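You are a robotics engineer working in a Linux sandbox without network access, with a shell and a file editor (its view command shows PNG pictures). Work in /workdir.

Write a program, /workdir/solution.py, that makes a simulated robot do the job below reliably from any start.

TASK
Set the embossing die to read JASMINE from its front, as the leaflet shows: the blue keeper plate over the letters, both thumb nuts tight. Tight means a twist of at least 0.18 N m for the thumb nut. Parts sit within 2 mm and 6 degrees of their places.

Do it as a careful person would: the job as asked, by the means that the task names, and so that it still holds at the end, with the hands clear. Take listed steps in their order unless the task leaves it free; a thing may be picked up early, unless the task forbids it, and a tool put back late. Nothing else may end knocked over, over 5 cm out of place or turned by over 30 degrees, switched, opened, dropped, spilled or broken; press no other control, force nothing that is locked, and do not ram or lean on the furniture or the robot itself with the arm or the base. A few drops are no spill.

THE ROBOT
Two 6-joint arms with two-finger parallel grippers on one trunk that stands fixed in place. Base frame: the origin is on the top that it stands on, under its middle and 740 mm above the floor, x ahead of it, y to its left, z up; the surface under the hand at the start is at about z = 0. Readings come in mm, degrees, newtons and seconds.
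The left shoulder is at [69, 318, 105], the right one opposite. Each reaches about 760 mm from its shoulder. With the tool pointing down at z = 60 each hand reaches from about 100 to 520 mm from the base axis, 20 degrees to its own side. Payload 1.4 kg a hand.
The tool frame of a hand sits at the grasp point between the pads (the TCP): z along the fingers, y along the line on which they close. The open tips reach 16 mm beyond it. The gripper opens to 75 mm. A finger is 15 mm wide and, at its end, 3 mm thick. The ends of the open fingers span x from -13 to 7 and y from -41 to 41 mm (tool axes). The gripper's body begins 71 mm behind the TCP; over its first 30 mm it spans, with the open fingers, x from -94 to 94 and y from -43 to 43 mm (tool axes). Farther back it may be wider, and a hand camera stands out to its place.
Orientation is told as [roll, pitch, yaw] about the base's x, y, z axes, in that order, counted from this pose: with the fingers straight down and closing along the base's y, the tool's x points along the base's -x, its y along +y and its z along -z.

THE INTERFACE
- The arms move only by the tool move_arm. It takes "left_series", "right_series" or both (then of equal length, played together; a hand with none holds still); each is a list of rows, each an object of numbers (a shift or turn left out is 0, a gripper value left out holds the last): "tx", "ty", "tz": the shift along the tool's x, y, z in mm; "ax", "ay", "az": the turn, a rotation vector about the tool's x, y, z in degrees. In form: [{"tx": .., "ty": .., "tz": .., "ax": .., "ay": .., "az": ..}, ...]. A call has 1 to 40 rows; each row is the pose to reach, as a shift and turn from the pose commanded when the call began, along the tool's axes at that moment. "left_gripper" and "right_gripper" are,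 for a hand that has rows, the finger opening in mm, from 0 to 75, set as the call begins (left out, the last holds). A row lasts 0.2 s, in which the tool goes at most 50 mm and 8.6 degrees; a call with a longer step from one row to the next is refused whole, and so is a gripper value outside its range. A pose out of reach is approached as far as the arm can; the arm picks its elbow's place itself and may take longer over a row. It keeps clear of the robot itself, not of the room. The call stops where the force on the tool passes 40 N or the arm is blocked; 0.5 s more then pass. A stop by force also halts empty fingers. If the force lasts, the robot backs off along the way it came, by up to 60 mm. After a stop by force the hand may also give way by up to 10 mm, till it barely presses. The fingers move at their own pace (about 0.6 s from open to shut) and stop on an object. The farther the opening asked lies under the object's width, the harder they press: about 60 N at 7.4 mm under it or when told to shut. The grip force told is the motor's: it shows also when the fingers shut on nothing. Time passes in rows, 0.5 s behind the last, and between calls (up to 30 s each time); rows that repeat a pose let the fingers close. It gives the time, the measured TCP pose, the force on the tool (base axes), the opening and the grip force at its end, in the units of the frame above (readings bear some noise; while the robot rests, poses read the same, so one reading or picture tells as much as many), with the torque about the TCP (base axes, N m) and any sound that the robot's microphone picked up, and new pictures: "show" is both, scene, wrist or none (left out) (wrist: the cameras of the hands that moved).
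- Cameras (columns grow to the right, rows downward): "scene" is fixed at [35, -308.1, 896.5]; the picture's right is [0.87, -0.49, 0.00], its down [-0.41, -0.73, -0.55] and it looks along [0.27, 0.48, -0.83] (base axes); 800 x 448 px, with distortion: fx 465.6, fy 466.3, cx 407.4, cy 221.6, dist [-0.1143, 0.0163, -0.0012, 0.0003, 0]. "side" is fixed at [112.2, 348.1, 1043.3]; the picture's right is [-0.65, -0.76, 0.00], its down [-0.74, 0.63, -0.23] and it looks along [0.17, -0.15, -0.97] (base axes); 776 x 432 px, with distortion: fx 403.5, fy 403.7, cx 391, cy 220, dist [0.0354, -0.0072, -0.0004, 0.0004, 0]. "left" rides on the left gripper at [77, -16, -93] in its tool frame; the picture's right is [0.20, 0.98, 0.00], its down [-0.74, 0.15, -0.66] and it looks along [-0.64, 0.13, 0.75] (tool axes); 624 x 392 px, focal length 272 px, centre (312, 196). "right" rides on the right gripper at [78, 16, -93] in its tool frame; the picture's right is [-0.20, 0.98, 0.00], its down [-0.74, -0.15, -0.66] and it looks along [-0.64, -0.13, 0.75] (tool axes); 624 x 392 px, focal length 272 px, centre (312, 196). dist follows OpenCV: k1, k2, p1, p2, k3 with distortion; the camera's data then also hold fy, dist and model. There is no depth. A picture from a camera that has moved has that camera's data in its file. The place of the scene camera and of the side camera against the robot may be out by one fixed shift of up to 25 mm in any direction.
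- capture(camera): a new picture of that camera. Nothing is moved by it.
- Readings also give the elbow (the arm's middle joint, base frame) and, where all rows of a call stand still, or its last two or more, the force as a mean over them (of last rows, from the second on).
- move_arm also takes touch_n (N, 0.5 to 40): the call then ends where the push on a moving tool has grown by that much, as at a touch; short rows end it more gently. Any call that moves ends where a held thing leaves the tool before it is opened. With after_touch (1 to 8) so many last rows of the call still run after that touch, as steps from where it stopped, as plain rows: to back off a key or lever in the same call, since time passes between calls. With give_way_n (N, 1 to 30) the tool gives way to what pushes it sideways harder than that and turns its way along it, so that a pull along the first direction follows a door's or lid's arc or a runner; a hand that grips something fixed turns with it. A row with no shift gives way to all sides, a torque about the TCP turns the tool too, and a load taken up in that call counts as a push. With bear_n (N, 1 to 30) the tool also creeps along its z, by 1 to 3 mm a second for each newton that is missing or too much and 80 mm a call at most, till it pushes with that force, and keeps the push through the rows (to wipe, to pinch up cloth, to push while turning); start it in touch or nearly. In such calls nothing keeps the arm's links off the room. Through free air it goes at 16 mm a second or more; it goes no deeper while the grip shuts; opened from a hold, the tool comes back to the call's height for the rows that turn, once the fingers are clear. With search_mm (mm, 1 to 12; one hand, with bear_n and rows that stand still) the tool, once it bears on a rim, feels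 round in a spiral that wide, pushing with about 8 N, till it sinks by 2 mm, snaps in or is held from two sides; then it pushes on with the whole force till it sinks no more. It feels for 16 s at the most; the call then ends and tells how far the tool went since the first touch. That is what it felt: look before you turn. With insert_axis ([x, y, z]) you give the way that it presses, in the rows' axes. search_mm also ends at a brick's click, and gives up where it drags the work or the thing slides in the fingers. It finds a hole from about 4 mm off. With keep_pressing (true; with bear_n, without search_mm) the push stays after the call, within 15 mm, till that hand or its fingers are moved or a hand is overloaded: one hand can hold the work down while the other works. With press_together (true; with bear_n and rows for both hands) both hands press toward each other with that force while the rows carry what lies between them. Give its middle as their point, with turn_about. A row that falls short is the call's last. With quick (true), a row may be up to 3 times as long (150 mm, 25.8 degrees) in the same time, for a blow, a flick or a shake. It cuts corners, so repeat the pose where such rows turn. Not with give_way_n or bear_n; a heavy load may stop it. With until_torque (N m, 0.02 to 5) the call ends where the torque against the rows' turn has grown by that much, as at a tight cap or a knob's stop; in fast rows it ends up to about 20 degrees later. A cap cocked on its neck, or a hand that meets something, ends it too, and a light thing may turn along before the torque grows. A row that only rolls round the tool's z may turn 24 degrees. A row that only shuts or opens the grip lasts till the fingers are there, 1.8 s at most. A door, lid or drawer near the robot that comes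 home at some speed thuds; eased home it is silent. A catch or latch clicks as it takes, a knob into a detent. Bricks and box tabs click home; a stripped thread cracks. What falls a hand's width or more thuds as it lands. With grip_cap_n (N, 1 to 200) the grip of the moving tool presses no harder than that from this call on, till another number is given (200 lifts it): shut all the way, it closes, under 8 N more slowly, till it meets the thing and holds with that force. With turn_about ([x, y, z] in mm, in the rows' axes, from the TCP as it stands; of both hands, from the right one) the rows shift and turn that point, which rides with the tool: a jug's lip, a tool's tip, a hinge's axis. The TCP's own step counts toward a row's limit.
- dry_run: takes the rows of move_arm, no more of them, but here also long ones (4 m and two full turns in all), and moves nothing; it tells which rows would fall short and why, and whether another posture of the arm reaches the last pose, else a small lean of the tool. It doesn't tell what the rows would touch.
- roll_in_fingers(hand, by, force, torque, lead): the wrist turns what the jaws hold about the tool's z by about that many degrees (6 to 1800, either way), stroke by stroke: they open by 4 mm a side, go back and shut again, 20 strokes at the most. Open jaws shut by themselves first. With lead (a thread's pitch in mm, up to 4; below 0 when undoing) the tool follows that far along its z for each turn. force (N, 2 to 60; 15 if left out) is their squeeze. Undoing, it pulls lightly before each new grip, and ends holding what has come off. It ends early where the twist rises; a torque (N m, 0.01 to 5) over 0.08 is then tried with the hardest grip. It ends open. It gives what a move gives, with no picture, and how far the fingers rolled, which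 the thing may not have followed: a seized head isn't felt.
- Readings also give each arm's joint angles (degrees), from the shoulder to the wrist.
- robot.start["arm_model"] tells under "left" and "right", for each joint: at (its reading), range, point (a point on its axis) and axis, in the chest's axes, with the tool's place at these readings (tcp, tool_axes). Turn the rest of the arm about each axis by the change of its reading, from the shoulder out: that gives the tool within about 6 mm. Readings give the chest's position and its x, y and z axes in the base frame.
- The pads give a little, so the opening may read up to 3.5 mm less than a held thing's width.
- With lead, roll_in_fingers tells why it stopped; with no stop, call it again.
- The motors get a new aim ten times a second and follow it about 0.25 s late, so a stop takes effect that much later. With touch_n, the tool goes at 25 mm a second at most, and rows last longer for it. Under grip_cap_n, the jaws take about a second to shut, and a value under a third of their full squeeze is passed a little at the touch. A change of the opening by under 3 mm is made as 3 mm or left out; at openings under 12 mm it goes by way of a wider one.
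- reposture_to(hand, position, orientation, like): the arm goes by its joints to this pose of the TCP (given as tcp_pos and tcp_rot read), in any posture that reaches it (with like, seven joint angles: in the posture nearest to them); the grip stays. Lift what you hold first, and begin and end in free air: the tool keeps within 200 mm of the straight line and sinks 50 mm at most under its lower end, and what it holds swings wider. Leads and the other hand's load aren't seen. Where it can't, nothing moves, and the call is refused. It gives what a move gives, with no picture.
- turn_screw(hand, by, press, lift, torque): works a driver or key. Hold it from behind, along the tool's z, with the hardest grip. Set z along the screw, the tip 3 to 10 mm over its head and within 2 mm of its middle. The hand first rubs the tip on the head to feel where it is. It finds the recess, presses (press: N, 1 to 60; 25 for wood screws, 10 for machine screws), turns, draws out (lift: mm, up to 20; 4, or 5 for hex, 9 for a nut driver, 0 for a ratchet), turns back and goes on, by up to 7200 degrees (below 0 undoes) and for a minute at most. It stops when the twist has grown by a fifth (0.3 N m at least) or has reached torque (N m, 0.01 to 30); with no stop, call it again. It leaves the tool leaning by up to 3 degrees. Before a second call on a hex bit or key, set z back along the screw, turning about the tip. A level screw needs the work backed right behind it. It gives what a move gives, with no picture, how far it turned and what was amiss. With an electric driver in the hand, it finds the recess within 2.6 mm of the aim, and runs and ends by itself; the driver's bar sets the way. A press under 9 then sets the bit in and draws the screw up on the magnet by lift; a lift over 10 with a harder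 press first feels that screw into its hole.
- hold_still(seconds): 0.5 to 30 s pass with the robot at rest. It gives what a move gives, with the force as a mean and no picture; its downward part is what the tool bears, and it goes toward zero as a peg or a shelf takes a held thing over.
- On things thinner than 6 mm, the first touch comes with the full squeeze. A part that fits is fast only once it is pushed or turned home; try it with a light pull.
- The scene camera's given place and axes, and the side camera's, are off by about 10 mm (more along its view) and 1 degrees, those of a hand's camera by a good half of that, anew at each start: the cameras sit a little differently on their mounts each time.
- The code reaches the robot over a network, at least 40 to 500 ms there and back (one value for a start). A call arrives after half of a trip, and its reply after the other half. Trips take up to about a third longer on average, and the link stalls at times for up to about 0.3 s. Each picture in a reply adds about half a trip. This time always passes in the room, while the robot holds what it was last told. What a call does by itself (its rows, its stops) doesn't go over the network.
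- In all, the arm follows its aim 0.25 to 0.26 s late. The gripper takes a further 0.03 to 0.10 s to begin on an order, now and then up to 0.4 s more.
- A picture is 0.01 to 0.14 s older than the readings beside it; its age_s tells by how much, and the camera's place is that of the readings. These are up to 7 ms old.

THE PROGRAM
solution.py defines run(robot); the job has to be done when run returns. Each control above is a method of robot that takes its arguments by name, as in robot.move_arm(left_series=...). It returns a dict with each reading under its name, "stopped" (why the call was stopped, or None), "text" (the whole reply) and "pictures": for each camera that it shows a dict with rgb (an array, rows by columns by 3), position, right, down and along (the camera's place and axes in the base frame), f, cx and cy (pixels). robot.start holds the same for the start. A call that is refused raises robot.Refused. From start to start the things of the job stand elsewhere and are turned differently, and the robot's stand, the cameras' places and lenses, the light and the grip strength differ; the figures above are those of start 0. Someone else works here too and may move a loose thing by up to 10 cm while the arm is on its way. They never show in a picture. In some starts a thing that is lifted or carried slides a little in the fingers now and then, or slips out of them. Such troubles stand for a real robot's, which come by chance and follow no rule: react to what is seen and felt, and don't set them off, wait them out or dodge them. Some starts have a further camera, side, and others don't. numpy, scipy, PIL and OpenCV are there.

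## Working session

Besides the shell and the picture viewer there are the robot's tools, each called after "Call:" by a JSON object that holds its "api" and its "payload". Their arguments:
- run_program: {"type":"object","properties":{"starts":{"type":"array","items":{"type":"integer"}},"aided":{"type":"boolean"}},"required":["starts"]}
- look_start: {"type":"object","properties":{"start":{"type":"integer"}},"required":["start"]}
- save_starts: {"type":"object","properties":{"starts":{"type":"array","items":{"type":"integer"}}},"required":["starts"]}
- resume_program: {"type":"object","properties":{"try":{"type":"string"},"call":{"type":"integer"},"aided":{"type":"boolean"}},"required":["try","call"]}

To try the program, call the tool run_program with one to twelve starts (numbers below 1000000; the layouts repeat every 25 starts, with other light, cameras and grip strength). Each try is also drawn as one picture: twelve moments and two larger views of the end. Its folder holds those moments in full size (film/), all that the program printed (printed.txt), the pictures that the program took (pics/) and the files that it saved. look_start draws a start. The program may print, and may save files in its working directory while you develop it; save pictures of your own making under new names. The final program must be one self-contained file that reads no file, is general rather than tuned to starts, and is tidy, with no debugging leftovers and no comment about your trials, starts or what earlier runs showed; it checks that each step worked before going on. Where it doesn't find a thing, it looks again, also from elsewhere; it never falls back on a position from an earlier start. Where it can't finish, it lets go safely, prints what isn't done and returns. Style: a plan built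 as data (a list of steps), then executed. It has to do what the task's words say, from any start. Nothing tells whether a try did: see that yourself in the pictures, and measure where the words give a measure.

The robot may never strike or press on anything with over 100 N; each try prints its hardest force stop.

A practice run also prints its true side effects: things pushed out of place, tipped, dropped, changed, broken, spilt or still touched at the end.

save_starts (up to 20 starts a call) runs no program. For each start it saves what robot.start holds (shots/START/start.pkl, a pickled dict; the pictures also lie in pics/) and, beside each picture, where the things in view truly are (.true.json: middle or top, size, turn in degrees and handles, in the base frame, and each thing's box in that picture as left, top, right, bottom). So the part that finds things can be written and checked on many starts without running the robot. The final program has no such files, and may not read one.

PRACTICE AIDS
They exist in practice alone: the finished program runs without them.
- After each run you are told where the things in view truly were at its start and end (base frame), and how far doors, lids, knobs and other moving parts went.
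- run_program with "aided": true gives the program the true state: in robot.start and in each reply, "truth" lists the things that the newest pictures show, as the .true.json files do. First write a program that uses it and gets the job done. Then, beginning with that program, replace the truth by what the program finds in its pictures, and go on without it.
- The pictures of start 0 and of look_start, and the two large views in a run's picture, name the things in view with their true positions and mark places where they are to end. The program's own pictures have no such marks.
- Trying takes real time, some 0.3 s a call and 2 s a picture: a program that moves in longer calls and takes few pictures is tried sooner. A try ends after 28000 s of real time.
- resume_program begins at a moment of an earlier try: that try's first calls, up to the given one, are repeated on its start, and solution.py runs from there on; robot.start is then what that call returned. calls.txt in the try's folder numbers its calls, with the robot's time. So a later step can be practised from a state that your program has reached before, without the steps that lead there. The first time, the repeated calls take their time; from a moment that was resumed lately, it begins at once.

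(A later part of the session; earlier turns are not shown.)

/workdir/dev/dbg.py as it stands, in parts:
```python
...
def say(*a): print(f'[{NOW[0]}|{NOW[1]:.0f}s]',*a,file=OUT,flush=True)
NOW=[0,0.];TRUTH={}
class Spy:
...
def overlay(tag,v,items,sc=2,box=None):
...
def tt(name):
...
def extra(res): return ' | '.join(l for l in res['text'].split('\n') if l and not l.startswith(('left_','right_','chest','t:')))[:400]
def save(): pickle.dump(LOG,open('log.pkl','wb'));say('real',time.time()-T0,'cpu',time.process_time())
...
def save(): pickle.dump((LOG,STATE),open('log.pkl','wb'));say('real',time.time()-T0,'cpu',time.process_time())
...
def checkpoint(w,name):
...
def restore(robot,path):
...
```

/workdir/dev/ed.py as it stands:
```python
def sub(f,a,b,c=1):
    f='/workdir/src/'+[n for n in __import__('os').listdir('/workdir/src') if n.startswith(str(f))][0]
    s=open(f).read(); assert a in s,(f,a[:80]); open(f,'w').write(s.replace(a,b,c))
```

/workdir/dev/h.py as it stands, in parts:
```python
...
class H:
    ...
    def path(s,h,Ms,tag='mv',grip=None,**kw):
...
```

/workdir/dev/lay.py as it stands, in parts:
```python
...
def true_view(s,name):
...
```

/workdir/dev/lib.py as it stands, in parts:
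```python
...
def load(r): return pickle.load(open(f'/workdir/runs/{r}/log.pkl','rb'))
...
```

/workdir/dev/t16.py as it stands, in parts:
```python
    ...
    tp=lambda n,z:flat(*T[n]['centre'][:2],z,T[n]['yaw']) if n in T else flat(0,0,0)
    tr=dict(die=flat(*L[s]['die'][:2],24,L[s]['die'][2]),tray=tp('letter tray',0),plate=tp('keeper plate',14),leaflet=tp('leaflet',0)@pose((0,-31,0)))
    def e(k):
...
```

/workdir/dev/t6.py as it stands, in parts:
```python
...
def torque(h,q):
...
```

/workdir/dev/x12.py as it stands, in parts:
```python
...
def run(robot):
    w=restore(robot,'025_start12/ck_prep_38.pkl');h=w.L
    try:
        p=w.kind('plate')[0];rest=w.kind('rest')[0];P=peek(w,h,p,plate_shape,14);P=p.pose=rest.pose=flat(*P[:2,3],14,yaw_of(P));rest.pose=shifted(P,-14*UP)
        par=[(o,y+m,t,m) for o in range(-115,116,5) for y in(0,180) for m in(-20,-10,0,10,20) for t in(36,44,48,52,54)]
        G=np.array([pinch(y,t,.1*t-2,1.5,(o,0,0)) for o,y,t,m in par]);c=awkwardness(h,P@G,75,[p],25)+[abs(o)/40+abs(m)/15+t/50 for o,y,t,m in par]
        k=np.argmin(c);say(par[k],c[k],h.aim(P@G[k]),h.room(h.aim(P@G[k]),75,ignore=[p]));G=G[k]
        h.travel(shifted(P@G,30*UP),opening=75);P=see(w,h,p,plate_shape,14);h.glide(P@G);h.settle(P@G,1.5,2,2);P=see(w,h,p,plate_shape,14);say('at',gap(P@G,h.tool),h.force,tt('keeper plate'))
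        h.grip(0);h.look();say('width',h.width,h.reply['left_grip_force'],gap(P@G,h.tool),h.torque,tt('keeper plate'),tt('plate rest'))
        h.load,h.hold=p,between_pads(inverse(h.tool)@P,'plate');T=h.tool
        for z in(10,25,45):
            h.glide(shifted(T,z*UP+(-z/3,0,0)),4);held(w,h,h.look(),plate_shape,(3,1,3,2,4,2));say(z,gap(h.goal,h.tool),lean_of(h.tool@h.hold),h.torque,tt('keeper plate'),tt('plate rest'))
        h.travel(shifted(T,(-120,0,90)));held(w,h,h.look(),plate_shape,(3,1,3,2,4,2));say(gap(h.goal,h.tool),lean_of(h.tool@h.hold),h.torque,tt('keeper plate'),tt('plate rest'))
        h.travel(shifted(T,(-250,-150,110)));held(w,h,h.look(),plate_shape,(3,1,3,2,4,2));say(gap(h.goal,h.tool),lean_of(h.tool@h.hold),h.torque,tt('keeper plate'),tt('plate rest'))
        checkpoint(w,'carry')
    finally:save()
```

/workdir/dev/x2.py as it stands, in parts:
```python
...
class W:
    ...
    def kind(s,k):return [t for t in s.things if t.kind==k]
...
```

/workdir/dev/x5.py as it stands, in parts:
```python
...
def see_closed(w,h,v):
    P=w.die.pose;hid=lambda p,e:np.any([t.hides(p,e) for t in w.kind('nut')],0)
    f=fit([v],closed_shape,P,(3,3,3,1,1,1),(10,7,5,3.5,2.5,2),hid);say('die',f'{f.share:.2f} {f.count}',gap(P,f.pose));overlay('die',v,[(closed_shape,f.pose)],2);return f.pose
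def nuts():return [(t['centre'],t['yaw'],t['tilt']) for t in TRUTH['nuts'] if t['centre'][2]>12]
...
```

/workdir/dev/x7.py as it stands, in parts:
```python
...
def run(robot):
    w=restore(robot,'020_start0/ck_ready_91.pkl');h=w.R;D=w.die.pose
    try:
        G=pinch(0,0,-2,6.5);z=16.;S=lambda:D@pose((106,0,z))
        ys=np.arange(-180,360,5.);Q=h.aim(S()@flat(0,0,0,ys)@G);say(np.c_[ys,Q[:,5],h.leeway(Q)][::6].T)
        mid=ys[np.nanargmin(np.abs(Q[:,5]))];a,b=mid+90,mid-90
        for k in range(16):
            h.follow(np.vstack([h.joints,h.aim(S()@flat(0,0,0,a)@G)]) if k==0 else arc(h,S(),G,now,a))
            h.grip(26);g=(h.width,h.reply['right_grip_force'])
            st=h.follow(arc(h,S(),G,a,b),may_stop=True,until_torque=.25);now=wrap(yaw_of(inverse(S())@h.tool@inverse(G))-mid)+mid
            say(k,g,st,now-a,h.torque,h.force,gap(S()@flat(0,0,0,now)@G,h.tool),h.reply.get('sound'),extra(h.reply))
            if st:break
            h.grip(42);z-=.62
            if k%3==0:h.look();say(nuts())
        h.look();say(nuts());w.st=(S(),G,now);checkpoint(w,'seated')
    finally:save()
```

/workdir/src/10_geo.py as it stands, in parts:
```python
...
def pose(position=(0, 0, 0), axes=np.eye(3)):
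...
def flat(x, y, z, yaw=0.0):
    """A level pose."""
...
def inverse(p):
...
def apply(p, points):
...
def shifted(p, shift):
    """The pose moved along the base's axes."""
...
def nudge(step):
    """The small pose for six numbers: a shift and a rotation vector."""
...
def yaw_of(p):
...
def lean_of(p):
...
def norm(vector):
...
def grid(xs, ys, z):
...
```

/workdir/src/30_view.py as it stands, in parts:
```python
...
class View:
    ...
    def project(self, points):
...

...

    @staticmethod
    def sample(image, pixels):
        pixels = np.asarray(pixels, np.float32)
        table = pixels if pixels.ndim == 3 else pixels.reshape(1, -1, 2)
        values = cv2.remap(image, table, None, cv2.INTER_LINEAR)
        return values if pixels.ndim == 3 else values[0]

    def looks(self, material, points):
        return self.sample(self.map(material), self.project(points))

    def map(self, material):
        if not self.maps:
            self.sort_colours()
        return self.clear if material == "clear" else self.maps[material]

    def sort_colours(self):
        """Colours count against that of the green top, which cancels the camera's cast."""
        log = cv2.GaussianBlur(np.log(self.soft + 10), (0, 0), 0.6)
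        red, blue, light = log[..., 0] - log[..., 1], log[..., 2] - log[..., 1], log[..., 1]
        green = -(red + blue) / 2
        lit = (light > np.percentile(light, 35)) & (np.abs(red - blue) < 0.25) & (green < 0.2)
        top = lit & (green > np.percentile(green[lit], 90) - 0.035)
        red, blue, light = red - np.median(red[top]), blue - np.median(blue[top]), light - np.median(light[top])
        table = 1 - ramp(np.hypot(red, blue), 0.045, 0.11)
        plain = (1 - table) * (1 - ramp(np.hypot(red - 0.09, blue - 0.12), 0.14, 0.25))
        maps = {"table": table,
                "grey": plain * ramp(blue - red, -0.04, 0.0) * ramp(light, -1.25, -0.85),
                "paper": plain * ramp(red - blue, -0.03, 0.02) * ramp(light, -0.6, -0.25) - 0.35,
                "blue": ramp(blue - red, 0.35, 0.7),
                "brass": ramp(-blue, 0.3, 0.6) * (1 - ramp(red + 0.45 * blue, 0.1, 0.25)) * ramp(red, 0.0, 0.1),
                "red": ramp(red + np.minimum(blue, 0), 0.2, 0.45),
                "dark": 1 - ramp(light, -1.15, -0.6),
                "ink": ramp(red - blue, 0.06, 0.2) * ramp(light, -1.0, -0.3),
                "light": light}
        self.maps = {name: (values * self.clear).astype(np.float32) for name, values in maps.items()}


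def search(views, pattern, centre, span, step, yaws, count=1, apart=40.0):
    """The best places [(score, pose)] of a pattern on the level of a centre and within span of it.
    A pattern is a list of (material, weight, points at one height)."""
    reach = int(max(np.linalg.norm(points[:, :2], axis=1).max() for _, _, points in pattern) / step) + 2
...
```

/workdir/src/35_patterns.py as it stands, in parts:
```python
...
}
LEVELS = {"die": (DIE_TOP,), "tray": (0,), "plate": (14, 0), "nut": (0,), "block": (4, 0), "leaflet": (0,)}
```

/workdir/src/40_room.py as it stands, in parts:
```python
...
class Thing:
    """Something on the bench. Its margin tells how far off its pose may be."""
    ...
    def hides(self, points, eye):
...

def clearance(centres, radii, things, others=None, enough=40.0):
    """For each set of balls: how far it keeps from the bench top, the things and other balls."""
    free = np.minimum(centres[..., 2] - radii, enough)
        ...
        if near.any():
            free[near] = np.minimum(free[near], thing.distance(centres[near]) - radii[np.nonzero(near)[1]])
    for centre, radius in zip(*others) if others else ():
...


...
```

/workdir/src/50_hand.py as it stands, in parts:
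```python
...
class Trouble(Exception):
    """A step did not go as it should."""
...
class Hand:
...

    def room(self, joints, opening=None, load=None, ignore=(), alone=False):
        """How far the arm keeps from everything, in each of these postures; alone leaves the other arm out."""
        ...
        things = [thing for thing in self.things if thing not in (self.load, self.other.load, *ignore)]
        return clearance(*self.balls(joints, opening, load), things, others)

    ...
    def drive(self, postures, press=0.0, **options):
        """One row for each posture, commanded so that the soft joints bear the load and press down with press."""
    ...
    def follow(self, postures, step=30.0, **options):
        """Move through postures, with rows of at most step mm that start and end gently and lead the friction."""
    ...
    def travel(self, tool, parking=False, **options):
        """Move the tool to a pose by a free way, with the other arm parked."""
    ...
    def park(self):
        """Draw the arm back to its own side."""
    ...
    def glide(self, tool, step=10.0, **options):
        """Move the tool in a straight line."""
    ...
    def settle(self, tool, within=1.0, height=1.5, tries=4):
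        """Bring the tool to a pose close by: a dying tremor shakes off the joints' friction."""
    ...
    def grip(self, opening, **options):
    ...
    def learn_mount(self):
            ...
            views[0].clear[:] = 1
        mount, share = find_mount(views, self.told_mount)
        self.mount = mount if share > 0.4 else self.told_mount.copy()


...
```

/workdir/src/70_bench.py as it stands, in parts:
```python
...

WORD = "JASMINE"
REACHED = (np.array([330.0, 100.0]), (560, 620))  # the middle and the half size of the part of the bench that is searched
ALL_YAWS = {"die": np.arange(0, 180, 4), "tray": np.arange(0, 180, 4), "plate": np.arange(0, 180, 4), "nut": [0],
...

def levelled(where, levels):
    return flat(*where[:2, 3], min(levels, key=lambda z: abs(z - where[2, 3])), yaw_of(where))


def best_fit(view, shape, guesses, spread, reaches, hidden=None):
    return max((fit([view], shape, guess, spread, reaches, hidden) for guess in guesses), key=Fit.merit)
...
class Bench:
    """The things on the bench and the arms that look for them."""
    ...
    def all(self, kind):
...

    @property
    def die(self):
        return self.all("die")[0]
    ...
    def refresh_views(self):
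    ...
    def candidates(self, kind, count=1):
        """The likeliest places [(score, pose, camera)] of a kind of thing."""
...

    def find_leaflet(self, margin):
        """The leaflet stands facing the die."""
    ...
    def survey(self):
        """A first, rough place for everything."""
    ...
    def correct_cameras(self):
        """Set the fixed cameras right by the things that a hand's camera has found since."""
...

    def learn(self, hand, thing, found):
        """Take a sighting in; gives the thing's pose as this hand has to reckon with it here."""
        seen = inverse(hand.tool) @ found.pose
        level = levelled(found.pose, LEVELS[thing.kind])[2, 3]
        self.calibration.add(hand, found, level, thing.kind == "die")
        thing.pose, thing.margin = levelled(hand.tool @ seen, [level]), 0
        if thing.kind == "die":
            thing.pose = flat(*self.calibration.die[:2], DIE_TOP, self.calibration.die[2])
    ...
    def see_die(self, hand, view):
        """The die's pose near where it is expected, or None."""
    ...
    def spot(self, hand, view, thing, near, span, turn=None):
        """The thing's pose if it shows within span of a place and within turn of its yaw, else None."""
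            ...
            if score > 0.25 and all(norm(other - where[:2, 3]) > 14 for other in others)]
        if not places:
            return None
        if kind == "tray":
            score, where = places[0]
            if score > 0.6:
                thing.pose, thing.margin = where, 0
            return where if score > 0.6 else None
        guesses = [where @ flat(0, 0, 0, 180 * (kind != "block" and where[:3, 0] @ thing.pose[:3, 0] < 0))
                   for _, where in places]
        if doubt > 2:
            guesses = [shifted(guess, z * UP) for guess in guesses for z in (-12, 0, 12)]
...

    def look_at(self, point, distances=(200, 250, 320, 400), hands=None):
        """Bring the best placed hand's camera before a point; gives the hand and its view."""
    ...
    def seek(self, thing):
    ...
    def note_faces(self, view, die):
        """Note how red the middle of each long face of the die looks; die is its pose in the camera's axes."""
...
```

```bash
cd /workdir; cat > src/60_grasp.py <<'E'
# ---------------------------------------------------------------- ways to hold the parts

TIP = np.array([0.5, 0.0, 16.3])
WIDTHS = {"block": 18.0, "plate": 48.0, "nut": 28.4}
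RIM_TILT, RIM_OPENING = 66.0, 22.0


def facing(yaw, tilt):
    """Tool axes with the fingers pointing down, and by tilt toward the direction yaw."""
    return rot((0, 0, yaw)) @ rot((0, -tilt, 0)) @ TOOL_DOWN


def pinch(yaw, tilt, ahead, height, at=(0, 0, 0)):
    """The tool's pose with its tip so far ahead of a point and so high above it."""
    axes = facing(yaw, tilt)
    return pose(at + rot((0, 0, yaw)) @ (ahead, 0, height) - axes @ TIP, axes)


def nut_pinch(yaw, tilt):
    return pinch(yaw, tilt, 0.13 * tilt - 2, 6.5 + 0.03 * tilt)


def grasps(kind):
    """The tool's poses in the part's own frame, and what each costs."""
    if kind == "block":
        found = [(pinch(yaw, tilt, 0.22 * tilt - 3.4, 14.5 + 0.03 * tilt), abs(tilt - 8) / 25)
                 for yaw in (0, 180) for tilt in (-10, 0, 8, 16, 24, 30, 35, 40, 44)]
    elif kind == "nut":
        found = [(nut_pinch(yaw, tilt), tilt / 25) for yaw in range(0, 360, 15) for tilt in (0, 10, 20, 28, 34, 40, 45)]
    else:
        found = [(pinch(yaw, tilt, 0.08 * tilt - 1, 2 + 0.08 * tilt), tilt / 25)
                 for yaw in (0, 180) for tilt in (0, 8, 16, 24, 30, 35, 40, 44)]
    return np.array([grasp for grasp, _ in found]), np.array([cost for _, cost in found])


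def rim_grasps(kind):
    """With one finger under a rim and the other on top the hand lies nearly flat, and reaches farthest."""
    if kind == "nut":
        found = [(yaw, rot((0, 0, yaw)) @ (-9.5, 0, 3.5), 3) for yaw in range(0, 360, 5)]
    elif kind == "plate":
        found = [(end + turn, rot((0, 0, end)) @ (-108, -0.3 * turn, -9), 3 + abs(turn) / 30)
                 for end in (0, 180) for turn in range(-50, 51, 10)]
    else:
        return np.zeros((0, 4, 4)), np.zeros(0)
    tools = [pinch(yaw, RIM_TILT, 0, 0, lower_tip - RIM_OPENING / 2 * facing(yaw, RIM_TILT)[:, 0])
             @ pose(axes=rot((0, 0, roll))) for yaw, lower_tip, _ in found for roll in (-90, 90)]
    return np.array(tools), np.repeat([cost for _, _, cost in found], 2)


def by_rim(tools):
    return np.abs(tools[..., 2, 1]) > 0.6


def above(tools, height):
    """The poses from which these grasps are reached; a rim is reached from behind."""
    return shifted(tools, height * UP - 20 * by_rim(tools)[..., None] * tools[..., :3, 2] * (1, 1, 0))


def awkwardness(hand, tools, opening=None, ignore=(), lift=35.0, wary=0.0):
    """How awkward it is to work at each of these tool poses and above it; infinite where it cannot be done.
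    Without an opening, only the joints count."""
    joints = hand.aim(np.stack([tools, above(tools, lift)]).reshape(2, -1, 4, 4))
    leeway = hand.leeway(joints).min(0)
    room = np.where(leeway > 2, 9.0, -1.0)
    if opening is not None and (leeway > 2).any():
        room[leeway > 2] = hand.room(joints[0, leeway > 2], opening, ignore=ignore, alone=True, wary=wary) + 1
    cost = np.where(room >= 0, 5 / np.maximum(leeway, 2) + 1 / (np.maximum(room, 0) + 0.7), np.inf)
    return cost.reshape(tools.shape[:-2])


def between_pads(hold, kind):
    """The part's pose in the tool's frame once the pads have centred it and squared it up."""
    axis = np.argmax(np.abs(hold[1, :3]))
    normal, pivot = hold[:3, axis] * np.sign(hold[1, axis]), apply(inverse(hold), TIP)
    pivot[axis] = {"block": 15.0, "plate": 4.0, "nut": 12.0}[kind] * (axis == 2)
    if kind == "nut" and axis < 2:
        normal, pivot = (0, 1, 0) - hold[1, 2] * hold[:3, 2], np.array([0, 0, 12.0])
    axes = rot(np.degrees(np.cross(normal, (0, 1, 0)))) @ hold[:3, :3]
    return pose(apply(hold, pivot) * (1, 0, 1) - axes @ pivot, axes)


def vantages(hand, point, distances, tilts=(-15, 0, 12, 24, 36, 46)):
    """Tool poses from which the hand's camera has the point in view, best first, with their costs."""
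    spots = [apply(hand.mount, distance * np.array(ray))
             for distance in distances for ray in ((0, -0.24, 0.97), (0, 0, 1))]
    axes = np.array([facing(yaw, tilt) for yaw in range(0, 360, 15) for tilt in tilts])
    tools = np.concatenate([pose(point - axes @ spot, axes) for spot in spots])
    joints, eyes = hand.aim(tools), (tools @ hand.mount)[:, :3, 3]
    leeway, away = hand.leeway(joints), np.linalg.norm(eyes - point, axis=1)
    steep = (eyes[:, 2] - point[2]) / away
    keep = (leeway > 5) & (steep > 0.3) & (tools[:, 2, 3] > 65)
    if keep.any():
        keep[keep] = hand.room(joints[keep], 75, alone=True) > 10 + 7 * hand.doubt
    for thing in hand.things:
        if thing.kind in ("leaflet", "pole") and keep.any():
            keep[keep] = ~thing.hides(eyes[keep], point)
    costs = (4 / leeway + 2.5 * (1 - steep) + away / 150 + np.abs(joints - hand.joints).max(1) / 200)[keep]
    return tools[keep][np.argsort(costs)], np.sort(costs)


E
cd dev; python3 - <<'E'
from ed import sub
sub(40,'def clearance(centres, radii, things, others=None, enough=40.0):','def clearance(centres, radii, things, others=None, wary=0.0, enough=60.0):')
sub(40,'the things and other balls."""','the things and other balls; wary swells the things."""')
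sub(40,'thing.distance(centres[near]) - radii[np.nonzero(near)[1]])','thing.distance(centres[near]) - radii[np.nonzero(near)[1]] - wary)')
sub(50,'ignore=(), alone=False):','ignore=(), alone=False, wary=0.0):')
sub(50,'things, others)','things, others, wary)')
sub(70,'''    def learn(self, hand, thing, found):''','''    def level_of(self, kind, where):
        if kind == "block":
            return 4.0 * (self.all("tray")[0].distance(np.r_[where[:2, 3], 2]) <= 0)
        return min(LEVELS[kind], key=lambda z: abs(z - where[2, 3]))

    def learn(self, hand, thing, found):''')
sub(70,'''def levelled(where, levels):
    return flat(*where[:2, 3], min(levels, key=lambda z: abs(z - where[2, 3])), yaw_of(where))
''','''def levelled(where, level):
    return flat(*where[:2, 3], level, yaw_of(where))
''')
sub(70,"level = levelled(found.pose, LEVELS[thing.kind])[2, 3]","level = self.level_of(thing.kind, found.pose)")
sub(70,"levelled(hand.tool @ seen, [level]), 0\n",'''levelled(hand.tool @ seen, level), 0
        if thing.kind == "plate" and level:
            self.things[:] = [other for other in self.things if other.kind != "rest"]
            self.things.append(Thing("rest", levelled(thing.pose, 0)))
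''')
sub(35,'"block": (4, 0)','"block": (2,)')
sub(70,'''        guesses = [where @ flat(0, 0, 0, 180 * (kind != "block" and where[:3, 0] @ thing.pose[:3, 0] < 0))
                   for _, where in places]
''','''        if kind == "block":
            places = [place for place in places if self.letter_at(view, place[1]) == thing.letter]
        guesses = [levelled(where, self.level_of(kind, where)) for _, where in places]
        if kind != "block" or thing.letter in SYMMETRIC:
            guesses = [where @ flat(0, 0, 0, 180 * (where[:3, 0] @ thing.pose[:3, 0] < 0)) for where in guesses]
        if not guesses:
            return None
''')
sub(70,'''        if not places:
            return None
        if kind == "tray":
            score, where = places[0]
            if score > 0.6:
                thing.pose, thing.margin = where, 0
            return where if score > 0.6 else None
''','''        if kind == "tray":
            if not places or places[0][0] < 0.6:
                return None
            thing.pose, thing.margin = places[0][1], 0
            return thing.pose
''')
sub(70,'WORD = "JASMINE"\n','WORD, SYMMETRIC = "JASMINE", "SINO"\n')
sub(70,'''    def look_at(self''','''    @staticmethod
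    def letter_scores(view, where, turns=(0, 180)):
        """For each letter: how well it shows at a place, and its best pose there."""
        yaws = np.add.outer(yaw_of(where) + np.array(turns), (-3, 0, 3)).ravel()
        return {letter: search([view], PATTERNS[letter], where[:3, 3], 4, 0.6, yaws)[0] for letter in STROKES}

    def letter_at(self, view, where):
        scores = self.letter_scores(view, where, (0, 90, 180, 270))
        return max(scores, key=lambda letter: scores[letter][0])

    def read_tray(self):
        """Find the blocks in the tray, and tell which is which."""
        tray, slots = self.all("tray")[0], []
        self.seek(tray)
        for x in (-65, 65):
            hand, view = self.look_at(apply(tray.pose, (x, 0, 30)), (150, 190, 240))
            if hand is None:
                continue
            for score, where in search([view], PATTERNS["block"], tray.pose[:3, 3] + 4 * UP, 160, 1.5,
                                       [yaw_of(tray.pose)], 16, 24):
                if score > 0.4 and self.level_of("block", where):
                    slots.append(self.letter_scores(view, where))
        slots.sort(key=lambda slot: -max(score for score, _ in slot.values()))
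        places = np.array([max(slot.values(), key=lambda found: found[0])[1][:2, 3] for slot in slots])
        slots = [slot for k, slot in enumerate(slots) if (np.linalg.norm(places[:k] - places[k], axis=1) > 18).all()]
        gone = [block.letter for block in self.all("block") if block.seat is not None or block.pose[2, 3] < 1]
        letters = [letter for letter in STROKES if letter not in gone]
        scores = np.array([[slot[letter][0] for letter in letters] for slot in slots]).reshape(-1, len(letters))
        found = {letters[j]: slots[i][letters[j]][1] for i, j in zip(*linear_sum_assignment(-scores ** 3))
                 if scores[i, j] > 0.25}
        upright = sum(where[:3, 0] for letter, where in found.items() if letter not in SYMMETRIC)
        for letter in letters:
            if letter in found or letter in WORD:
                if self.block(letter) is None:
                    self.things.append(Thing("block", shifted(tray.pose, 4 * UP), letter=letter))
                block = self.block(letter)
                block.pose, block.margin = found.get(letter, block.pose), 0 if letter in found else 1
                if letter in SYMMETRIC and np.dot(block.pose[:3, 0], upright).sum() < 0:
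                    block.pose = block.pose @ flat(0, 0, 0, 180)

    def look_at(self''')
sub(70,'''    @property
    def die(self):''','''    def block(self, letter):
        return next((block for block in self.all("block") if block.letter == letter), None)

    @property
    def die(self):''')
s=open('/workdir/src/70_bench.py').read()
s+='''
    def find_front(self):
        """The front is the long face with the red label."""
        for side in (-1, 1):
            if side not in self.faces and max(self.faces.values(), default=0) < 0.1:
                hand, view = self.look_at(apply(self.die.pose, (0, side * 90, 20)), (160, 210))
                if hand:
                    self.note_faces(view, inverse(view.camera) @ self.die.pose)
        if not self.faces:
            raise Trouble("the front of the die cannot be seen")
        return max((-1, 1), key=lambda side: self.faces.get(side, 0.1))

    def free_spots(self, thing):
        """Level poses on the bare bench top where a thing can be set down."""
        places = grid(range(-60, 720, 30), range(-400, 660, 30), 0)
        spots = flat(places[:, :1], places[:, 1:2], 0, np.arange(0, 360, 30) + 0 * places[:, :1]).reshape(-1, 4, 4)
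        balls = thing.balls()
        centres = apply(spots, balls[:, :3]) + 60 * UP
        others = [Thing(other.kind, shifted(other.pose, 60 * UP), other.margin)
                  for other in self.things if other is not thing]
        around = apply(spots, np.vstack([balls[::3, :3] * (1, 1, 0) + step for step in grid((-22, 22), (-22, 22), 0)]))
        bare = np.max([view.looks("table", around) for view in self.views.values()], 0)
        return spots[(clearance(centres, balls[:, 3], others) > 24) & (bare.mean(1) > 0.7)]


'''
open('/workdir/src/70_bench.py','w').write(s)
E
cat > /workdir/src/80_job.py <<'E'
# ---------------------------------------------------------------- choosing a hand and a grasp

class Move:
    """A hand, its grasp in the part's frame, and the pose that the part is taken to: a seat on the die or a spot."""

    def __init__(self, cost, hand, grasp, goal, final):
        self.cost, self.hand, self.grasp, self.goal, self.final = cost, hand, grasp, goal, final


def wide_opening(thing, grasp):
    return RIM_OPENING if by_rim(thing.pose @ grasp) else min(75.0, WIDTHS[thing.kind] + 19 + 8 * (thing.kind == "plate"))


def taking_costs(hand, thing, tools, own):
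    if not len(tools):
        return own
    return own + hand.doubt / 2 + awkwardness(hand, thing.pose @ tools, wide_opening(thing, tools[0]), [thing])


def putting_costs(bench, hand, thing, seats, tools):
    return awkwardness(hand, bench.die.pose @ seats[:, None] @ tools, WIDTHS[thing.kind], [thing], 50) + hand.doubt / 2


def direct_move(bench, thing, seats):
    """The best move that takes a part to one of its seats in one grasp."""
    tools, own = grasps(thing.kind)
    moves = []
    for hand in bench.hands:
        costs = taking_costs(hand, thing, tools, own) + putting_costs(bench, hand, thing, seats, tools)
        seat, k = np.unravel_index(np.argmin(costs), costs.shape)
        moves.append(Move(costs[seat, k] + 0.2 * hand.parked, hand, tools[k], seats[seat], True))
    return min(moves, key=lambda move: move.cost)


def resting(thing, spots, grasp):
    """The part's poses at these spots while a finger is still under its rim."""
    return shifted(spots, 12.5 * UP * (thing.kind == "plate") * by_rim(grasp))


def stopover_move(bench, thing, seats):
    """The best move to a spot on the bench from where a second grasp takes the part to its seat."""
    def cheapest(options):
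        return sorted((option for option in options if np.isfinite(option[0])), key=lambda option: option[0])[:10]

    tools, own = grasps(thing.kind)
    firsts = [option for hand in bench.hands for kinds in ((tools, own), rim_grasps(thing.kind))
              for option in cheapest(zip(taking_costs(hand, thing, *kinds), itertools.repeat(hand), kinds[0]))]
    if thing in [hand.load for hand in bench.hands]:
        firsts = [(0, hand, inverse(hand.hold)) for hand in bench.hands if hand.load is thing]
    seconds = [option for hand in bench.hands for option in cheapest(
        zip(own + putting_costs(bench, hand, thing, seats, tools).min(0), itertools.repeat(hand), tools))]
    if not firsts or not seconds:
        raise Trouble(f"the {thing} is out of reach" if seconds else f"the place of the {thing} is out of reach")

    def costs(options, spots, checked):
        return np.array([cost + awkwardness(hand, resting(thing, spots, grasp) @ grasp,
                                            wide_opening(thing, grasp) if checked else None, [thing], 45, 12)
                         for cost, hand, grasp in options])

    spots = bench.free_spots(thing)
    detours = np.linalg.norm(spots[:, :3, 3] - thing.pose[:3, 3], axis=1) / 400
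    hopes = costs(firsts, spots, False).min(0) + costs(seconds, spots, False).min(0) + detours
    order = np.argsort(hopes)[:np.isfinite(hopes).sum()]
    for start in range(0, len(order), 150):
        some = order[start:start + 150]
        first = costs(firsts, spots[some], True)
        total = first.min(0) + costs(seconds, spots[some], True).min(0) + detours[some]
        if np.isfinite(total.min()):
            _, hand, grasp = firsts[np.argmin(first[:, np.argmin(total)])]
            return Move(total.min(), hand, grasp, resting(thing, spots[some[np.argmin(total)]], grasp), False)
    raise Trouble(f"there is no room to set the {thing} down")


def choose_move(bench, thing, seats):
    move = direct_move(bench, thing, seats)
    return move if move.cost < 7 else stopover_move(bench, thing, seats)


def pocket_seat(k):
    return flat(POCKETS[k], 0, -POCKET_DEPTH)


def letter_order(bench):
    """The end of the word to begin with, so that the fingers have room beside the letters that are set."""
    def cost(order):
        total, neighbour = 0, Thing("block", flat(0, 0, -999))
        bench.things.append(neighbour)
        for k in order:
            block, seats = bench.block(WORD[k]), pocket_seat(k)[None]
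            tools, own = grasps("block")
            detour = 5 + min((own + putting_costs(bench, hand, block, seats, tools)).min() for hand in bench.hands)
            total += min(direct_move(bench, block, seats).cost, detour, 50)
            neighbour.pose = bench.die.pose @ seats[0]
        bench.things.remove(neighbour)
        return total
    return min((range(len(WORD)), range(len(WORD))[::-1]), key=cost)


# ---------------------------------------------------------------- handling the parts

# Heights above its seat at which a part first meets the die, and at which it is home or safely on its way.
ENTRY = {"block": 10.0, "plate": 26.5, "nut": 18.5}
HOME = {"block": 0.0, "plate": 0.0, "nut": 9.0}


def lowest(hand, tool):
    """The height of the held part's lowest point at a pose of the tool."""
    balls = hand.load.balls()
    return (apply(tool @ hand.hold, balls[:, :3])[:, 2] - balls[:, 3]).min() + 3


def check_grip(hand):
    expected = {"plate": 8.0, "nut": 11.7}[hand.load.kind] if by_rim(inverse(hand.hold)) else WIDTHS[hand.load.kind]
    if not expected - 4 < hand.width < expected + 4:
        raise Trouble(f"the {hand.load} is not held as it should be")


def see_held(hand, view):
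    """Check on the part in the fingers, and note it if it has slid."""
    shape, turn = hand.load.shape(held=True), np.kron(np.eye(2), hand.tool[:3, :3])

    def refit(guess, spread, reaches):
        prior = turn @ np.diag(np.array(spread) ** -2.0) @ turn.T
        return fit([view], shape, hand.tool @ guess, prior, reaches, noise=1.5)

    found = refit(hand.hold, (1, 0.5, 1, 0.5, 1, 0.5), (5, 3.5, 2.5, 2))
    middle = pose(TIP - (0, 0, 5))
    slid = max((refit(middle @ nudge(np.array([x, 0, z, 0, pitch, 0])) @ inverse(middle) @ hand.hold,
                      (4, 0.5, 4, 0.5, 10, 0.5), (8, 6, 5, 3.5, 2.5, 2))
                for x, z, pitch in ((0, 0, 0), (-4, 0, 0), (4, 0, 0), (0, 4, 0), (0, 0, -10), (0, 0, 10))), key=Fit.merit)
    if slid.share > found.share + 0.12:
        found = slid
    if found.share > 0.35:
        hand.hold = inverse(hand.tool) @ found.pose
    hand.load.pose = hand.tool @ hand.hold


def take(bench, thing, move):
    """Pick a part up. Gives False, with the part's place corrected, if it has to be planned anew."""
    hand, grasp = move.hand, move.grasp
    expected, opening = thing.pose, wide_opening(thing, grasp)
    hand.travel(above(expected @ grasp, 35), opening=opening)
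    for stage in range(4):
        where = bench.spot(hand, hand.look(), thing, thing.pose[:3, 3], 20, 9)
        if where is None or norm(gap(expected, thing.pose)) > 12 \
                or np.isinf(awkwardness(hand, thing.pose @ grasp, None, lift=25)):
            hand.glide(above(expected @ grasp, 35))
            if where is None:
                bench.find_again(thing)
            return False
        tool = where @ grasp
        if by_rim(tool):
            tool = above(tool, 1.5)
        if stage and norm(gap(hand.tool, tool)[:3]) < 2.2:
            break
        hand.glide(tool, 6)
        hand.settle(tool, 1.2, 1.5, 2)
    if by_rim(tool):
        tool = where @ grasp
        hand.glide(shifted(tool, (above(tool, 0) - tool)[:3, 3] * 0.6), 2, press=2)
        hand.glide(shifted(tool, (above(tool, 0) - tool)[:3, 3] * -0.1), 2, press=2)
    hold = between_pads(inverse(hand.tool) @ where, thing.kind)
    hand.grip(0)
    hand.load, hand.hold = thing, hold
    check_grip(hand)
    hand.glide(above(tool, 40 + max(0, where[2, 3] - lowest(hand, tool))), 6)
    check_grip(hand)
    if not by_rim(tool):
        see_held(hand, hand.look())
    return True


def let_go(hand, where, opening):
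    hand.load.pose, hand.load = where, None
    hand.grip(opening)


def set_down(hand, move):
    """Put the held part on a spot of the bench."""
    thing = hand.load
    tool = move.goal @ (move.grasp if by_rim(move.grasp) else inverse(hand.hold))
    touching = shifted(tool, max(0, -lowest(hand, tool)) * UP)
    hand.travel(shifted(touching, 35 * UP))
    check_grip(hand)
    hand.glide(touching, 4, press=2)
    let_go(hand, levelled(move.goal, 0), RIM_OPENING if by_rim(tool) else WIDTHS[thing.kind] + 12)
    thing.margin = 1
    if by_rim(tool):
        hand.glide(shifted(tool, 2 * UP), 5)
        hand.glide(above(above(tool, 1), 1), 3)
    hand.glide(above(hand.goal, 40))


def feel_down(hand, tool, radius):
    """Bear on toward a pose with a tremor, circling round it if a radius is given."""
    turns = np.arange(12 if radius else 8)
    circling = radius * np.stack([np.cos(turns * np.pi / 6), np.sin(turns * np.pi / 6), 0 * turns], 1)
    sinking = np.maximum(0, 1 - (turns + 1) / 5)[:, None] * (hand.tool[2, 3] - tool[2, 3]) * UP * (not radius)
    postures = hand.aim(shifted(tool, circling + sinking)) + TREMOR * ((-1) ** turns)[:, None]
    hand.drive(np.vstack([postures, hand.aim(tool)]))


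def work_in(hand, tool, kind):
    """Work the held part down toward a pose of the tool; gives whether it got home."""
    radii, height = [0, 0.8, 1.5, 2.2, 3, 3.8], hand.tool[2, 3] - tool[2, 3]
    while radii and height > HOME[kind] + 1.5:
        feel_down(hand, shifted(tool, max(min(height, ENTRY[kind]) - 5, HOME[kind] - 2.5) * UP), radii.pop(0))
        before, height = height, hand.tool[2, 3] - tool[2, 3]
        if height < min(before, ENTRY[kind]) - 2.5:
            tool, radii = pose(np.r_[hand.tool[:2, 3], tool[2, 3]], tool[:3, :3]), [0, 1, 2, 2]
    return height < HOME[kind] + 3


def insert(bench, move):
    """Bring the held part onto its seat on the die, and let go of it there."""
    hand, seat = move.hand, move.goal
    thing, die = hand.load, bench.die.pose
    entry = ENTRY[thing.kind]

    def target(height):
        return shifted(die @ seat @ inverse(hand.hold), height * UP)

    def look():
        check_grip(hand)
        view = hand.look()
        see_held(hand, view)
        seen = None if thing.kind == "plate" else bench.see_die(hand, view)
        return bench.die.pose if seen is None else seen

    hand.travel(target(entry + 25))
    for _ in range(3):
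        die = look()
        hand.glide(target(entry + 5), 5)
        for _ in range(3):
            hand.settle(target(entry + 5), 0.5, 2, 2)
            die = look()
            if norm(gap(hand.tool, target(0))[:2]) < 0.8:
                break
        if work_in(hand, target(0), thing.kind):
            die = look()
            if gap(target(0), hand.tool)[2] < HOME[thing.kind] + 3.5:
                thing.seat = seat
                let_go(hand, bench.die.pose @ seat, WIDTHS[thing.kind] + 9)
                hand.glide(shifted(hand.tool, 45 * UP), 8)
                return
        hand.glide(target(entry + 15), 5)
    raise Trouble(f"the {thing} does not go onto its seat")


def bring(bench, thing, seats):
    """Fetch a part and seat it, by way of the bench top where one grasp cannot do both."""
    for _ in range(7):
        if thing.margin:
            bench.seek(thing)
        move = choose_move(bench, thing, seats)
        if take(bench, thing, move):
            if move.final:
                return insert(bench, move)
            set_down(move.hand, move)
    raise Trouble(f"the {thing} cannot be picked up")


# ---------------------------------------------------------------- screwing a nut down

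TIGHT, STROKE_GRIP, STROKE_OPENING = 0.33, 24.0, 40.0


def stroke_poses(bench, nut):
    """The hand and the tool's poses, in the die's frame, for the longest clockwise stroke round a stud."""
    yaws, options = np.arange(720, 0, -5.0), []
    for hand, tilt in itertools.product(bench.hands, (0, 10, 20, 28, 34, 40, 45)):
        tools = flat(*nut.seat[:3, 3] + UP, yaws) @ nut_pinch(0, tilt)
        joints = hand.aim(bench.die.pose @ tools)
        free = hand.leeway(joints) > 7
        if free.any():
            free[free] = hand.room(joints[free], STROKE_OPENING, ignore=[nut], alone=True) > 2
        runs = [list(run) for good, run in itertools.groupby(range(len(yaws)), free.__getitem__) if good]
        options += [(5 * len(run) - tilt - 20 * hand.doubt, hand, tools[run]) for run in runs if len(run) > 5]
    if not options:
        raise Trouble("no hand can turn the nut")
    return max(options, key=lambda option: option[0])[1:]


def nut_height(bench, hand, nut):
    """The die's pose, and how high the nut stands above its seat (None if it is not on its stud)."""
    view = hand.look()
    die = bench.see_die(hand, view)
    die = bench.die.pose if die is None else die
    found = best_fit(view, nut_shape, [shifted(die @ nut.seat, z * UP) for z in (0, 4, 8, 12)],
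                     (0.6, 0.6, 4, 0.3, 0.3, 0.1), (6, 5, 3.5, 2.5, 2))
    return die, (inverse(die @ nut.seat) @ found.pose)[2, 3] if found.share > 0.4 else None


def screw_down(bench, nut):
    hand, tools = stroke_poses(bench, nut)
    hand.travel(shifted(bench.die.pose @ tools[len(tools) // 2], 40 * UP), opening=STROKE_OPENING)
    die, height = nut_height(bench, hand, nut)
    if height is None:
        nut.seat, nut.margin = None, 1
        raise Trouble("the nut is not on its stud")
    at = len(tools) // 2
    hand.glide(die @ tools[at], 6)
    for stroke in range(2 + 5000 // (5 * len(tools))):
        postures = hand.aim(die @ tools)
        hand.follow(postures[at::-1], opening=STROKE_OPENING)
        hand.grip(STROKE_GRIP)
        stopped = hand.follow(postures, may_stop=True, until_torque=0.2)
        at = max(1, np.argmin(np.abs(postures - hand.joints).sum(1)))
        hand.grip(STROKE_OPENING)
        if stopped or stroke % 4 == 3:
            die, height = nut_height(bench, hand, nut)
            if height is not None and height < 1.2 and stopped:
                break
    at = min(at, len(tools) - 8)
    hand.follow(np.array([hand.joints, hand.aim(die @ tools[at])]))
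    hand.grip(0)
    for k in range(12):
        hand.drive(hand.aim(die @ flat(*nut.seat[:3, 3], -3 * (k + 1)) @ inverse(flat(*nut.seat[:3, 3])) @ tools[at])[None])
        if hand.torque[2] > TIGHT + 0.08:
            break
    hand.grip(STROKE_OPENING)
    hand.glide(shifted(hand.tool, 45 * UP), 8)


E
cat > /workdir/src/90_plan.py <<'E'
# ---------------------------------------------------------------- the steps

def find_die(bench):
    bench.survey()
    bench.refresh_views()
    bench.survey()
    first = bench.seek(bench.die)
    for hand in (first, first.other):
        bench.calibrate(hand)
    if bench.find_front() > 0:
        bench.calibration.turn_die()
        bench.die.pose = bench.die.pose @ flat(0, 0, 0, 180)


def find_parts(bench):
    bench.read_tray()
    bench.correct_cameras()
    bench.find_leaflet(20)
    bench.seek(bench.all("plate")[0])
    while len(bench.all("nut")) < len(STUDS):
        known = [nut.pose[:2, 3] for nut in bench.all("nut")]
        where = next(where for _, where, _ in bench.candidates("nut", 3)
                     if all(norm(where[:2, 3] - place) > 22 for place in known))
        bench.things.append(Thing("nut", where, 15))
        bench.seek(bench.things[-1])


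def set_letter(bench, k):
    bring(bench, bench.block(WORD[k]), pocket_seat(k)[None])


def lay_plate(bench):
    bring(bench, bench.all("plate")[0], flat(0, 0, 0, np.array([0, 180])))


def fasten_nut(bench, stud):
    seats = flat(stud, 0, PLATE_TOP, np.arange(0, 360, 15))
    nut = next((nut for nut in bench.all("nut") if nut.seat is not None and nut.seat[0, 3] == stud), None)
    if nut is None:
        nut = min((nut for nut in bench.all("nut") if nut.seat is None), key=lambda nut: direct_move(bench, nut, seats).cost)
        bring(bench, nut, seats)
    screw_down(bench, nut)


def clear_hands(bench):
    for hand in bench.hands:
        hand.park()


SURVEY = [("find the die and its front", find_die), ("find the letters, the plate and the nuts", find_parts)]


def assembly(bench):
    return ([(f"set the letter {WORD[k]}", set_letter, k) for k in letter_order(bench)]
            + [("lay the keeper plate", lay_plate)]
            + [(f"fasten nut {n + 1}", fasten_nut, stud) for n, stud in enumerate(STUDS)])


def recover(bench):
    raise Trouble("no recovery")


def perform(bench, step):
    name, action, *arguments = step
    for _ in range(4):
        try:
            action(bench, *arguments)
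            print(f"done: {name}")
            return True
        except (Trouble, bench.robot.Refused) as trouble:
            print(f"trouble with '{name}': {trouble}")
            recover(bench)
    return False


def run(robot):
    bench = Bench(robot)
    plan = list(SURVEY)
    while plan and perform(bench, plan[0]):
        if plan.pop(0) == SURVEY[-1]:
            plan += assembly(bench)
    clear_hands(bench)
    if plan:
        print("NOT DONE: " + "; ".join(step[0] for step in plan))
E
python3 - <<'E'
from ed import sub
sub(50,'''    def misses(self, states):''','''    def turn_die(self):
        """The die turns out to stand the other way round."""
        half_turn = flat(0, 0, 0, 180)
        self.die[2] += 180
        self.sightings = [(*s[:4], s[4] @ half_turn, s[5] @ half_turn, s[6]) for s in self.sightings]

    def misses(self, states):''')
sub(70,'''    def calibrate(self, hand):''','''    def find_again(self, thing):
        """A thing is not where it was; a block may have gone along with its tray."""
        thing.margin = 1
        if thing.kind == "block" and thing.pose[2, 3] > 1:
            self.read_tray()

    def calibrate(self, hand):''')
E
cat > /workdir/dev/harness.py <<'E'
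# dev harness: logs, overlays, checkpoints at each step, resume
from dbg import *
import lib,traceback
CFG=dict(stop=None,resume=None)
def wrap_fn(owner,name,after=None,before=None):
    f=getattr(owner,name)
    def g(*a,**k):
        st=before(*a,**k) if before else None
        r=f(*a,**k)
        if after:after(r,st,*a,**k)
        return r
    setattr(owner,name,g)
LAST=[None]
def _bf(r,st,view,shape,*a,**k):LAST[0]=(r,shape)
wrap_fn(lib,'best_fit',_bf)
def tname(th):return {'block':f'letter {(th.letter or "").lower()} block','plate':'keeper plate','tray':'letter tray'}.get(th.kind)
def tru(th):
    if th.kind=='nut':return [(t['centre'],t['yaw'],t['tilt']) for t in TRUTH.get('nuts',[])]
    t=TRUTH.get(tname(th));return t and (t['centre'],t['yaw'],t['tilt'])
def _sp(r,st,b,h,v,th,near,span,turn=None):
    f=LAST[0];say('spot',h.side[0],th,span,'NONE' if r is None else gap(st,r),f and f'{f[0].share:.2f} {f[0].count}',th.pose[:3,3].round(),round(yaw_of(th.pose)),tru(th) or '')
    overlay('spot_'+th.kind,v,[(f[1],f[0].pose)] if f else [],1.5)
def _sp0(b,h,v,th,*a):LAST[0]=None;return th.pose
wrap_fn(lib.Bench,'spot',_sp,_sp0)
FIT=[]
wrap_fn(lib,'fit',lambda r,st,*a,**k:FIT.append(r) or FIT.__delitem__(slice(0,-8)))
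def _sd(r,st,b,h,v):
    say('die',h.side[0],'NONE' if r is None else gap(st,r),f'{FIT[-1].share:.2f} {FIT[-1].count}');overlay('die',v,[(die_shape,FIT[-1].pose)]+([(h.load.shape(True),h.tool@h.hold)] if h.load else []),1.5)
wrap_fn(lib.Bench,'see_die',_sd,lambda b,h,v:b.die.pose)
def _sh(r,st,h,v):
    say('held',gap(st,h.hold),' '.join(f'{f.share:.2f}' for f in FIT[-7:]),FIT[-7].count,tru(h.load) or '');overlay('held',v,[(h.load.shape(True),h.tool@h.hold)],*((1.5,) if h.load.kind=='plate' else (3,(200,100,440,300))))
wrap_fn(lib,'see_held',_sh,lambda h,v:h.hold)
wrap_fn(lib,'choose_move',lambda m,st,b,th,seats:say('move',th,m.hand.side,f'cost {m.cost:.1f} tilt {180-lean_of(m.grasp):.0f}','final' if m.final else f'spot {m.goal[:3,3]} {yaw_of(m.goal):.0f} rim {by_rim(m.grasp)}'))
wrap_fn(lib,'feel_down',lambda r,st,h,T,rad:say('feel',rad,gap(T,h.tool),h.force))
wrap_fn(lib,'work_in',lambda r,st,h,T,k:say('work_in',r,gap(T,h.tool)),lambda h,T,k:say('aimed',gap(T,h.tool)))
wrap_fn(lib,'nut_height',lambda r,st,b,h,n:say('nut height',r[1],f'{LAST[0][0].share:.2f}',tru(n)))
wrap_fn(lib,'stroke_poses',lambda r,*a:say('strokes',r[0].side,5*len(r[1]),round(180-lean_of(r[1][0]))))
wrap_fn(lib,'find_mount',lambda r,st,v,t:say('mount',round(r[1],2),gap(t,r[0])))
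wrap_fn(lib.Bench,'find_front',lambda r,st,b:say('front',r,b.faces))
wrap_fn(lib.Bench,'find_leaflet',lambda r,st,b,m:say('leaflet',[(t.pose[:2,3],round(yaw_of(t.pose))) for t in b.all('leaflet')],tt('leaflet')))
wrap_fn(lib.Bench,'read_tray',lambda r,st,b:say('tray',[(t.letter,*t.pose[:2,3].round().astype(int).tolist(),round(yaw_of(t.pose)),t.margin) for t in b.all('block')]))
def _pl(r,st,h,poses,opening=None,may_stop=False,**o):
    if 'until_torque' in o or (opening in(0,lib.STROKE_GRIP)) or (len(poses)==1 and 'show' not in o):say('play',len(poses),opening,r,'w',h.width,h.reply[h.side+'_grip_force'],h.torque,h.force,extra(h.reply)[:120] if r else '')
wrap_fn(lib.Hand,'play',_pl)
VIEWS=[]
wrap_fn(lib.Hand,'look',lambda v,st,h:VIEWS.append((NOW[0],h.side,v.rgb.astype(np.uint8),v.camera,h.mount,h.width)) if CFG.get('views') else None)
class Stop(BaseException):pass
def _pf(b,step):
    say('=====',step[0]);checkpoint((b,step[0]),step[0].split()[0]+step[0].split()[-1])
    if CFG['stop'] and CFG['stop'] in step[0]:raise Stop
wrap_fn(lib,'perform',None,_pf)
lib.print=lambda *a:(say(*a),'done' in a[0][:4] or print(*a))
def run(robot):
    try:
        if CFG['resume']:
            b,name=restore(robot,CFG['resume']);plan=lib.SURVEY+(lib.assembly(b) if not name.startswith('find') else [])
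            if name.startswith('set'):plan=[p for p in plan if not(p[1] is lib.set_letter and b.block(WORD[p[2]]).seat is not None)];k=2
            else:k=[p[0] for p in plan].index(name)
            B=lib.Bench;lib.Bench=lambda r:b;lib.SURVEY=plan[k:]
            if not name.startswith('find'):lib.assembly=lambda b:[]
        lib.run(Spy(robot))
    except Stop:pass
    except Exception:
        say(traceback.format_exc());print(traceback.format_exc()[-700:])
    finally:
        save()
        if VIEWS:pickle.dump(VIEWS,open('views.pkl','wb'))
E
cat > /workdir/solution.py <<'E'
import sys;sys.path.insert(0,'/workdir/dev')
from harness import run,CFG
CFG.update(stop='set the',views=True)
E
cat > t18.py <<'E'
import os;os.chdir('/tmp')
from harness import *
L=pickle.load(open('/workdir/dev/layouts.pkl','rb'))
class R:pass
def bench_for(s):
    r=R();r.start=start(s);b=Bench(r);b.survey();T=L[s]['things'];tray=b.all('tray')[0];leaf=b.all('leaflet')[0];del b.things[1:]
    b.things.append(Thing('die',flat(*L[s]['die'][:2],24,L[s]['die'][2])))
    import lay
    b.views={n:lay.true_view(s,n) for n in b.views}
    for t in T:
        n=t['name'];x,y,_=t['centre'];P=flat(x,y,t['foot_top_z'][0],t['yaw'])
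        k={'letter tray':'tray','plate rest':'rest','keeper plate':'plate','thumb nut':'nut','leaflet':'leaflet'}.get(n,'block')
        if k=='leaflet':P=flat(x,y,0,t['yaw'])@pose((0,-25,0))
        b.things.append(Thing(k,P,20*(k=='leaflet'),n[7].upper() if k=='block' else None))
    if not b.all('leaflet'):leaf.margin=20;b.things.append(leaf)
    for h in b.hands:h.doubt=1
    return b
if __name__=='__main__':
  for s in map(int,sys.argv[1:]):
    b=bench_for(s);o=[];t0=time.time()
    def do(th,seats):
        for _ in range(3):
            try:m=lib.choose_move(b,th,seats)
            except Trouble as e:o.append(f'!!{e}');break
            o.append(f"{th.letter or th.kind[:2]}{m.hand.side[0]}{180-lean_of(m.grasp):.0f}:{m.cost:.1f}"+('' if m.final else '@%d,%d>'%tuple(m.goal[:2,3])))
            if m.final:break
            th.pose=levelled(m.goal,0)
        th.seat=seats[0];th.pose=b.die.pose@th.seat
    if all(b.block(c) for c in WORD):
        for k in letter_order(b):do(b.block(WORD[k]),pocket_seat(k)[None])
    do(b.all('plate')[0],flat(0,0,0,np.array([0,180])))
    for n,st in zip(b.all('nut'),STUDS):
        do(n,flat(st,0,8,np.arange(0,360,15)));h,T=stroke_poses(b,n);o.append(f'[{h.side[0]}{5*len(T)}/{180-lean_of(T[0]):.0f}]')
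    print(s,*o,'%.0fs'%(time.time()-t0),flush=True)
E
python3 t18.py 0 1 2 3 4 8 9 12 13 16 18 21
```

```text
0 Jl8:1.7 Al8:1.7 Sl8:1.7 Ml8:1.9 Il8:1.7 Nl0:2.8 El8:2.0 plr24:2.6 nul20:2.4 [l240/0] nur0:1.9 [l235/0] 3s
1 Jl16:2.0 Al16:2.1 Sl16:2.2 Ml24:2.4 Il24:2.4 Nl30:2.7 El30:2.8 pll66:8.4@480,-130> plr24:2.9 nul45:3.4 [l235/0] nur66:7.5@630,-130> nur40:3.2 [l105/45] 4s
2 Jl16:2.0 Al16:2.1 Sl16:2.2 Ml24:2.4 Il24:2.4 Nl30:3.0 El30:2.9 pll66:9.1@540,-190> plr24:2.9 nur20:2.5 [l235/0] nur66:7.8@630,-100> nur40:3.3 [l105/45] 4s
3 Er40:2.8 Nr35:2.7 Ir30:2.6 Mr24:2.4 Sr24:2.5 Ar24:2.3 Jr24:2.4 !!the plate is out of reach nul28:2.9 [r225/10] nur66:7.7@660,-130> nur45:3.4 [r80/45] 3s
4 El35:2.8 !!the letter N is out of reach Il16:2.1 Ml35:3.1 Sl8:1.9 Al16:2.0 Jl8:1.8 pll0:1.9 nul0:1.8 [l235/0] nul0:1.7 [l240/0] 2s
8 Er40:3.0 Nr8:3.5@150,-70> Nr35:2.8 Ir30:2.6 Mr24:2.5 Sr24:2.4 Ar24:2.4 Jr16:2.3 plr66:9.1@600,-160> plr30:3.0 nul66:7.5@510,80> nul20:2.5 [r225/10] nur66:7.6@660,-130> nur45:3.5 [r75/45] 7s
9 Jl8:1.7 Al8:1.7 Sl8:1.9 Ml8:1.9 Il8:1.9 Nl8:1.8 El8:1.8 plr24:2.6 nul0:1.9 [l240/0] nur0:1.9 [l230/0] 2s
12 Er40:2.9 Nr35:2.7 Ir30:2.6 Mr30:2.5 Sr30:2.6 Ar24:2.4 Jr24:2.4 plr66:8.5@570,-130> plr24:3.0 nur66:6.9@510,-220> nur10:2.3 [r225/10] nul66:8.3@480,-190> nur45:3.4 [r75/45] 7s
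13 El8:2.9 Nl8:2.7 Il8:1.9 Ml8:2.0 Sl8:1.8 Al8:1.7 Jl8:1.7 pll16:2.5 nul0:1.8 [l240/0] nul0:2.0 [l235/0] 2s
16 El8:2.1 Nl8:2.3 Il8:1.8 Ml8:2.0 Sl8:1.8 Al8:1.8 Jl8:1.7 plr16:2.5 nul0:1.7 [l245/0] nul0:1.7 [l210/10] 3s
18 El0:2.5 Nl8:2.3 Il8:2.0 Ml8:2.1 Sl8:1.9 Al8:1.8 Jl8:1.8 pll16:2.4 nul0:1.7 [l240/0] nul0:1.8 [l235/0] 2s
21 El8:2.7 Nl8:2.4 Il8:1.9 Ml8:1.9 Sl8:1.7 Al8:1.7 Jl8:1.7 pll16:2.4 nul0:1.7 [l240/0] nul0:1.8 [l235/0] 2s
```

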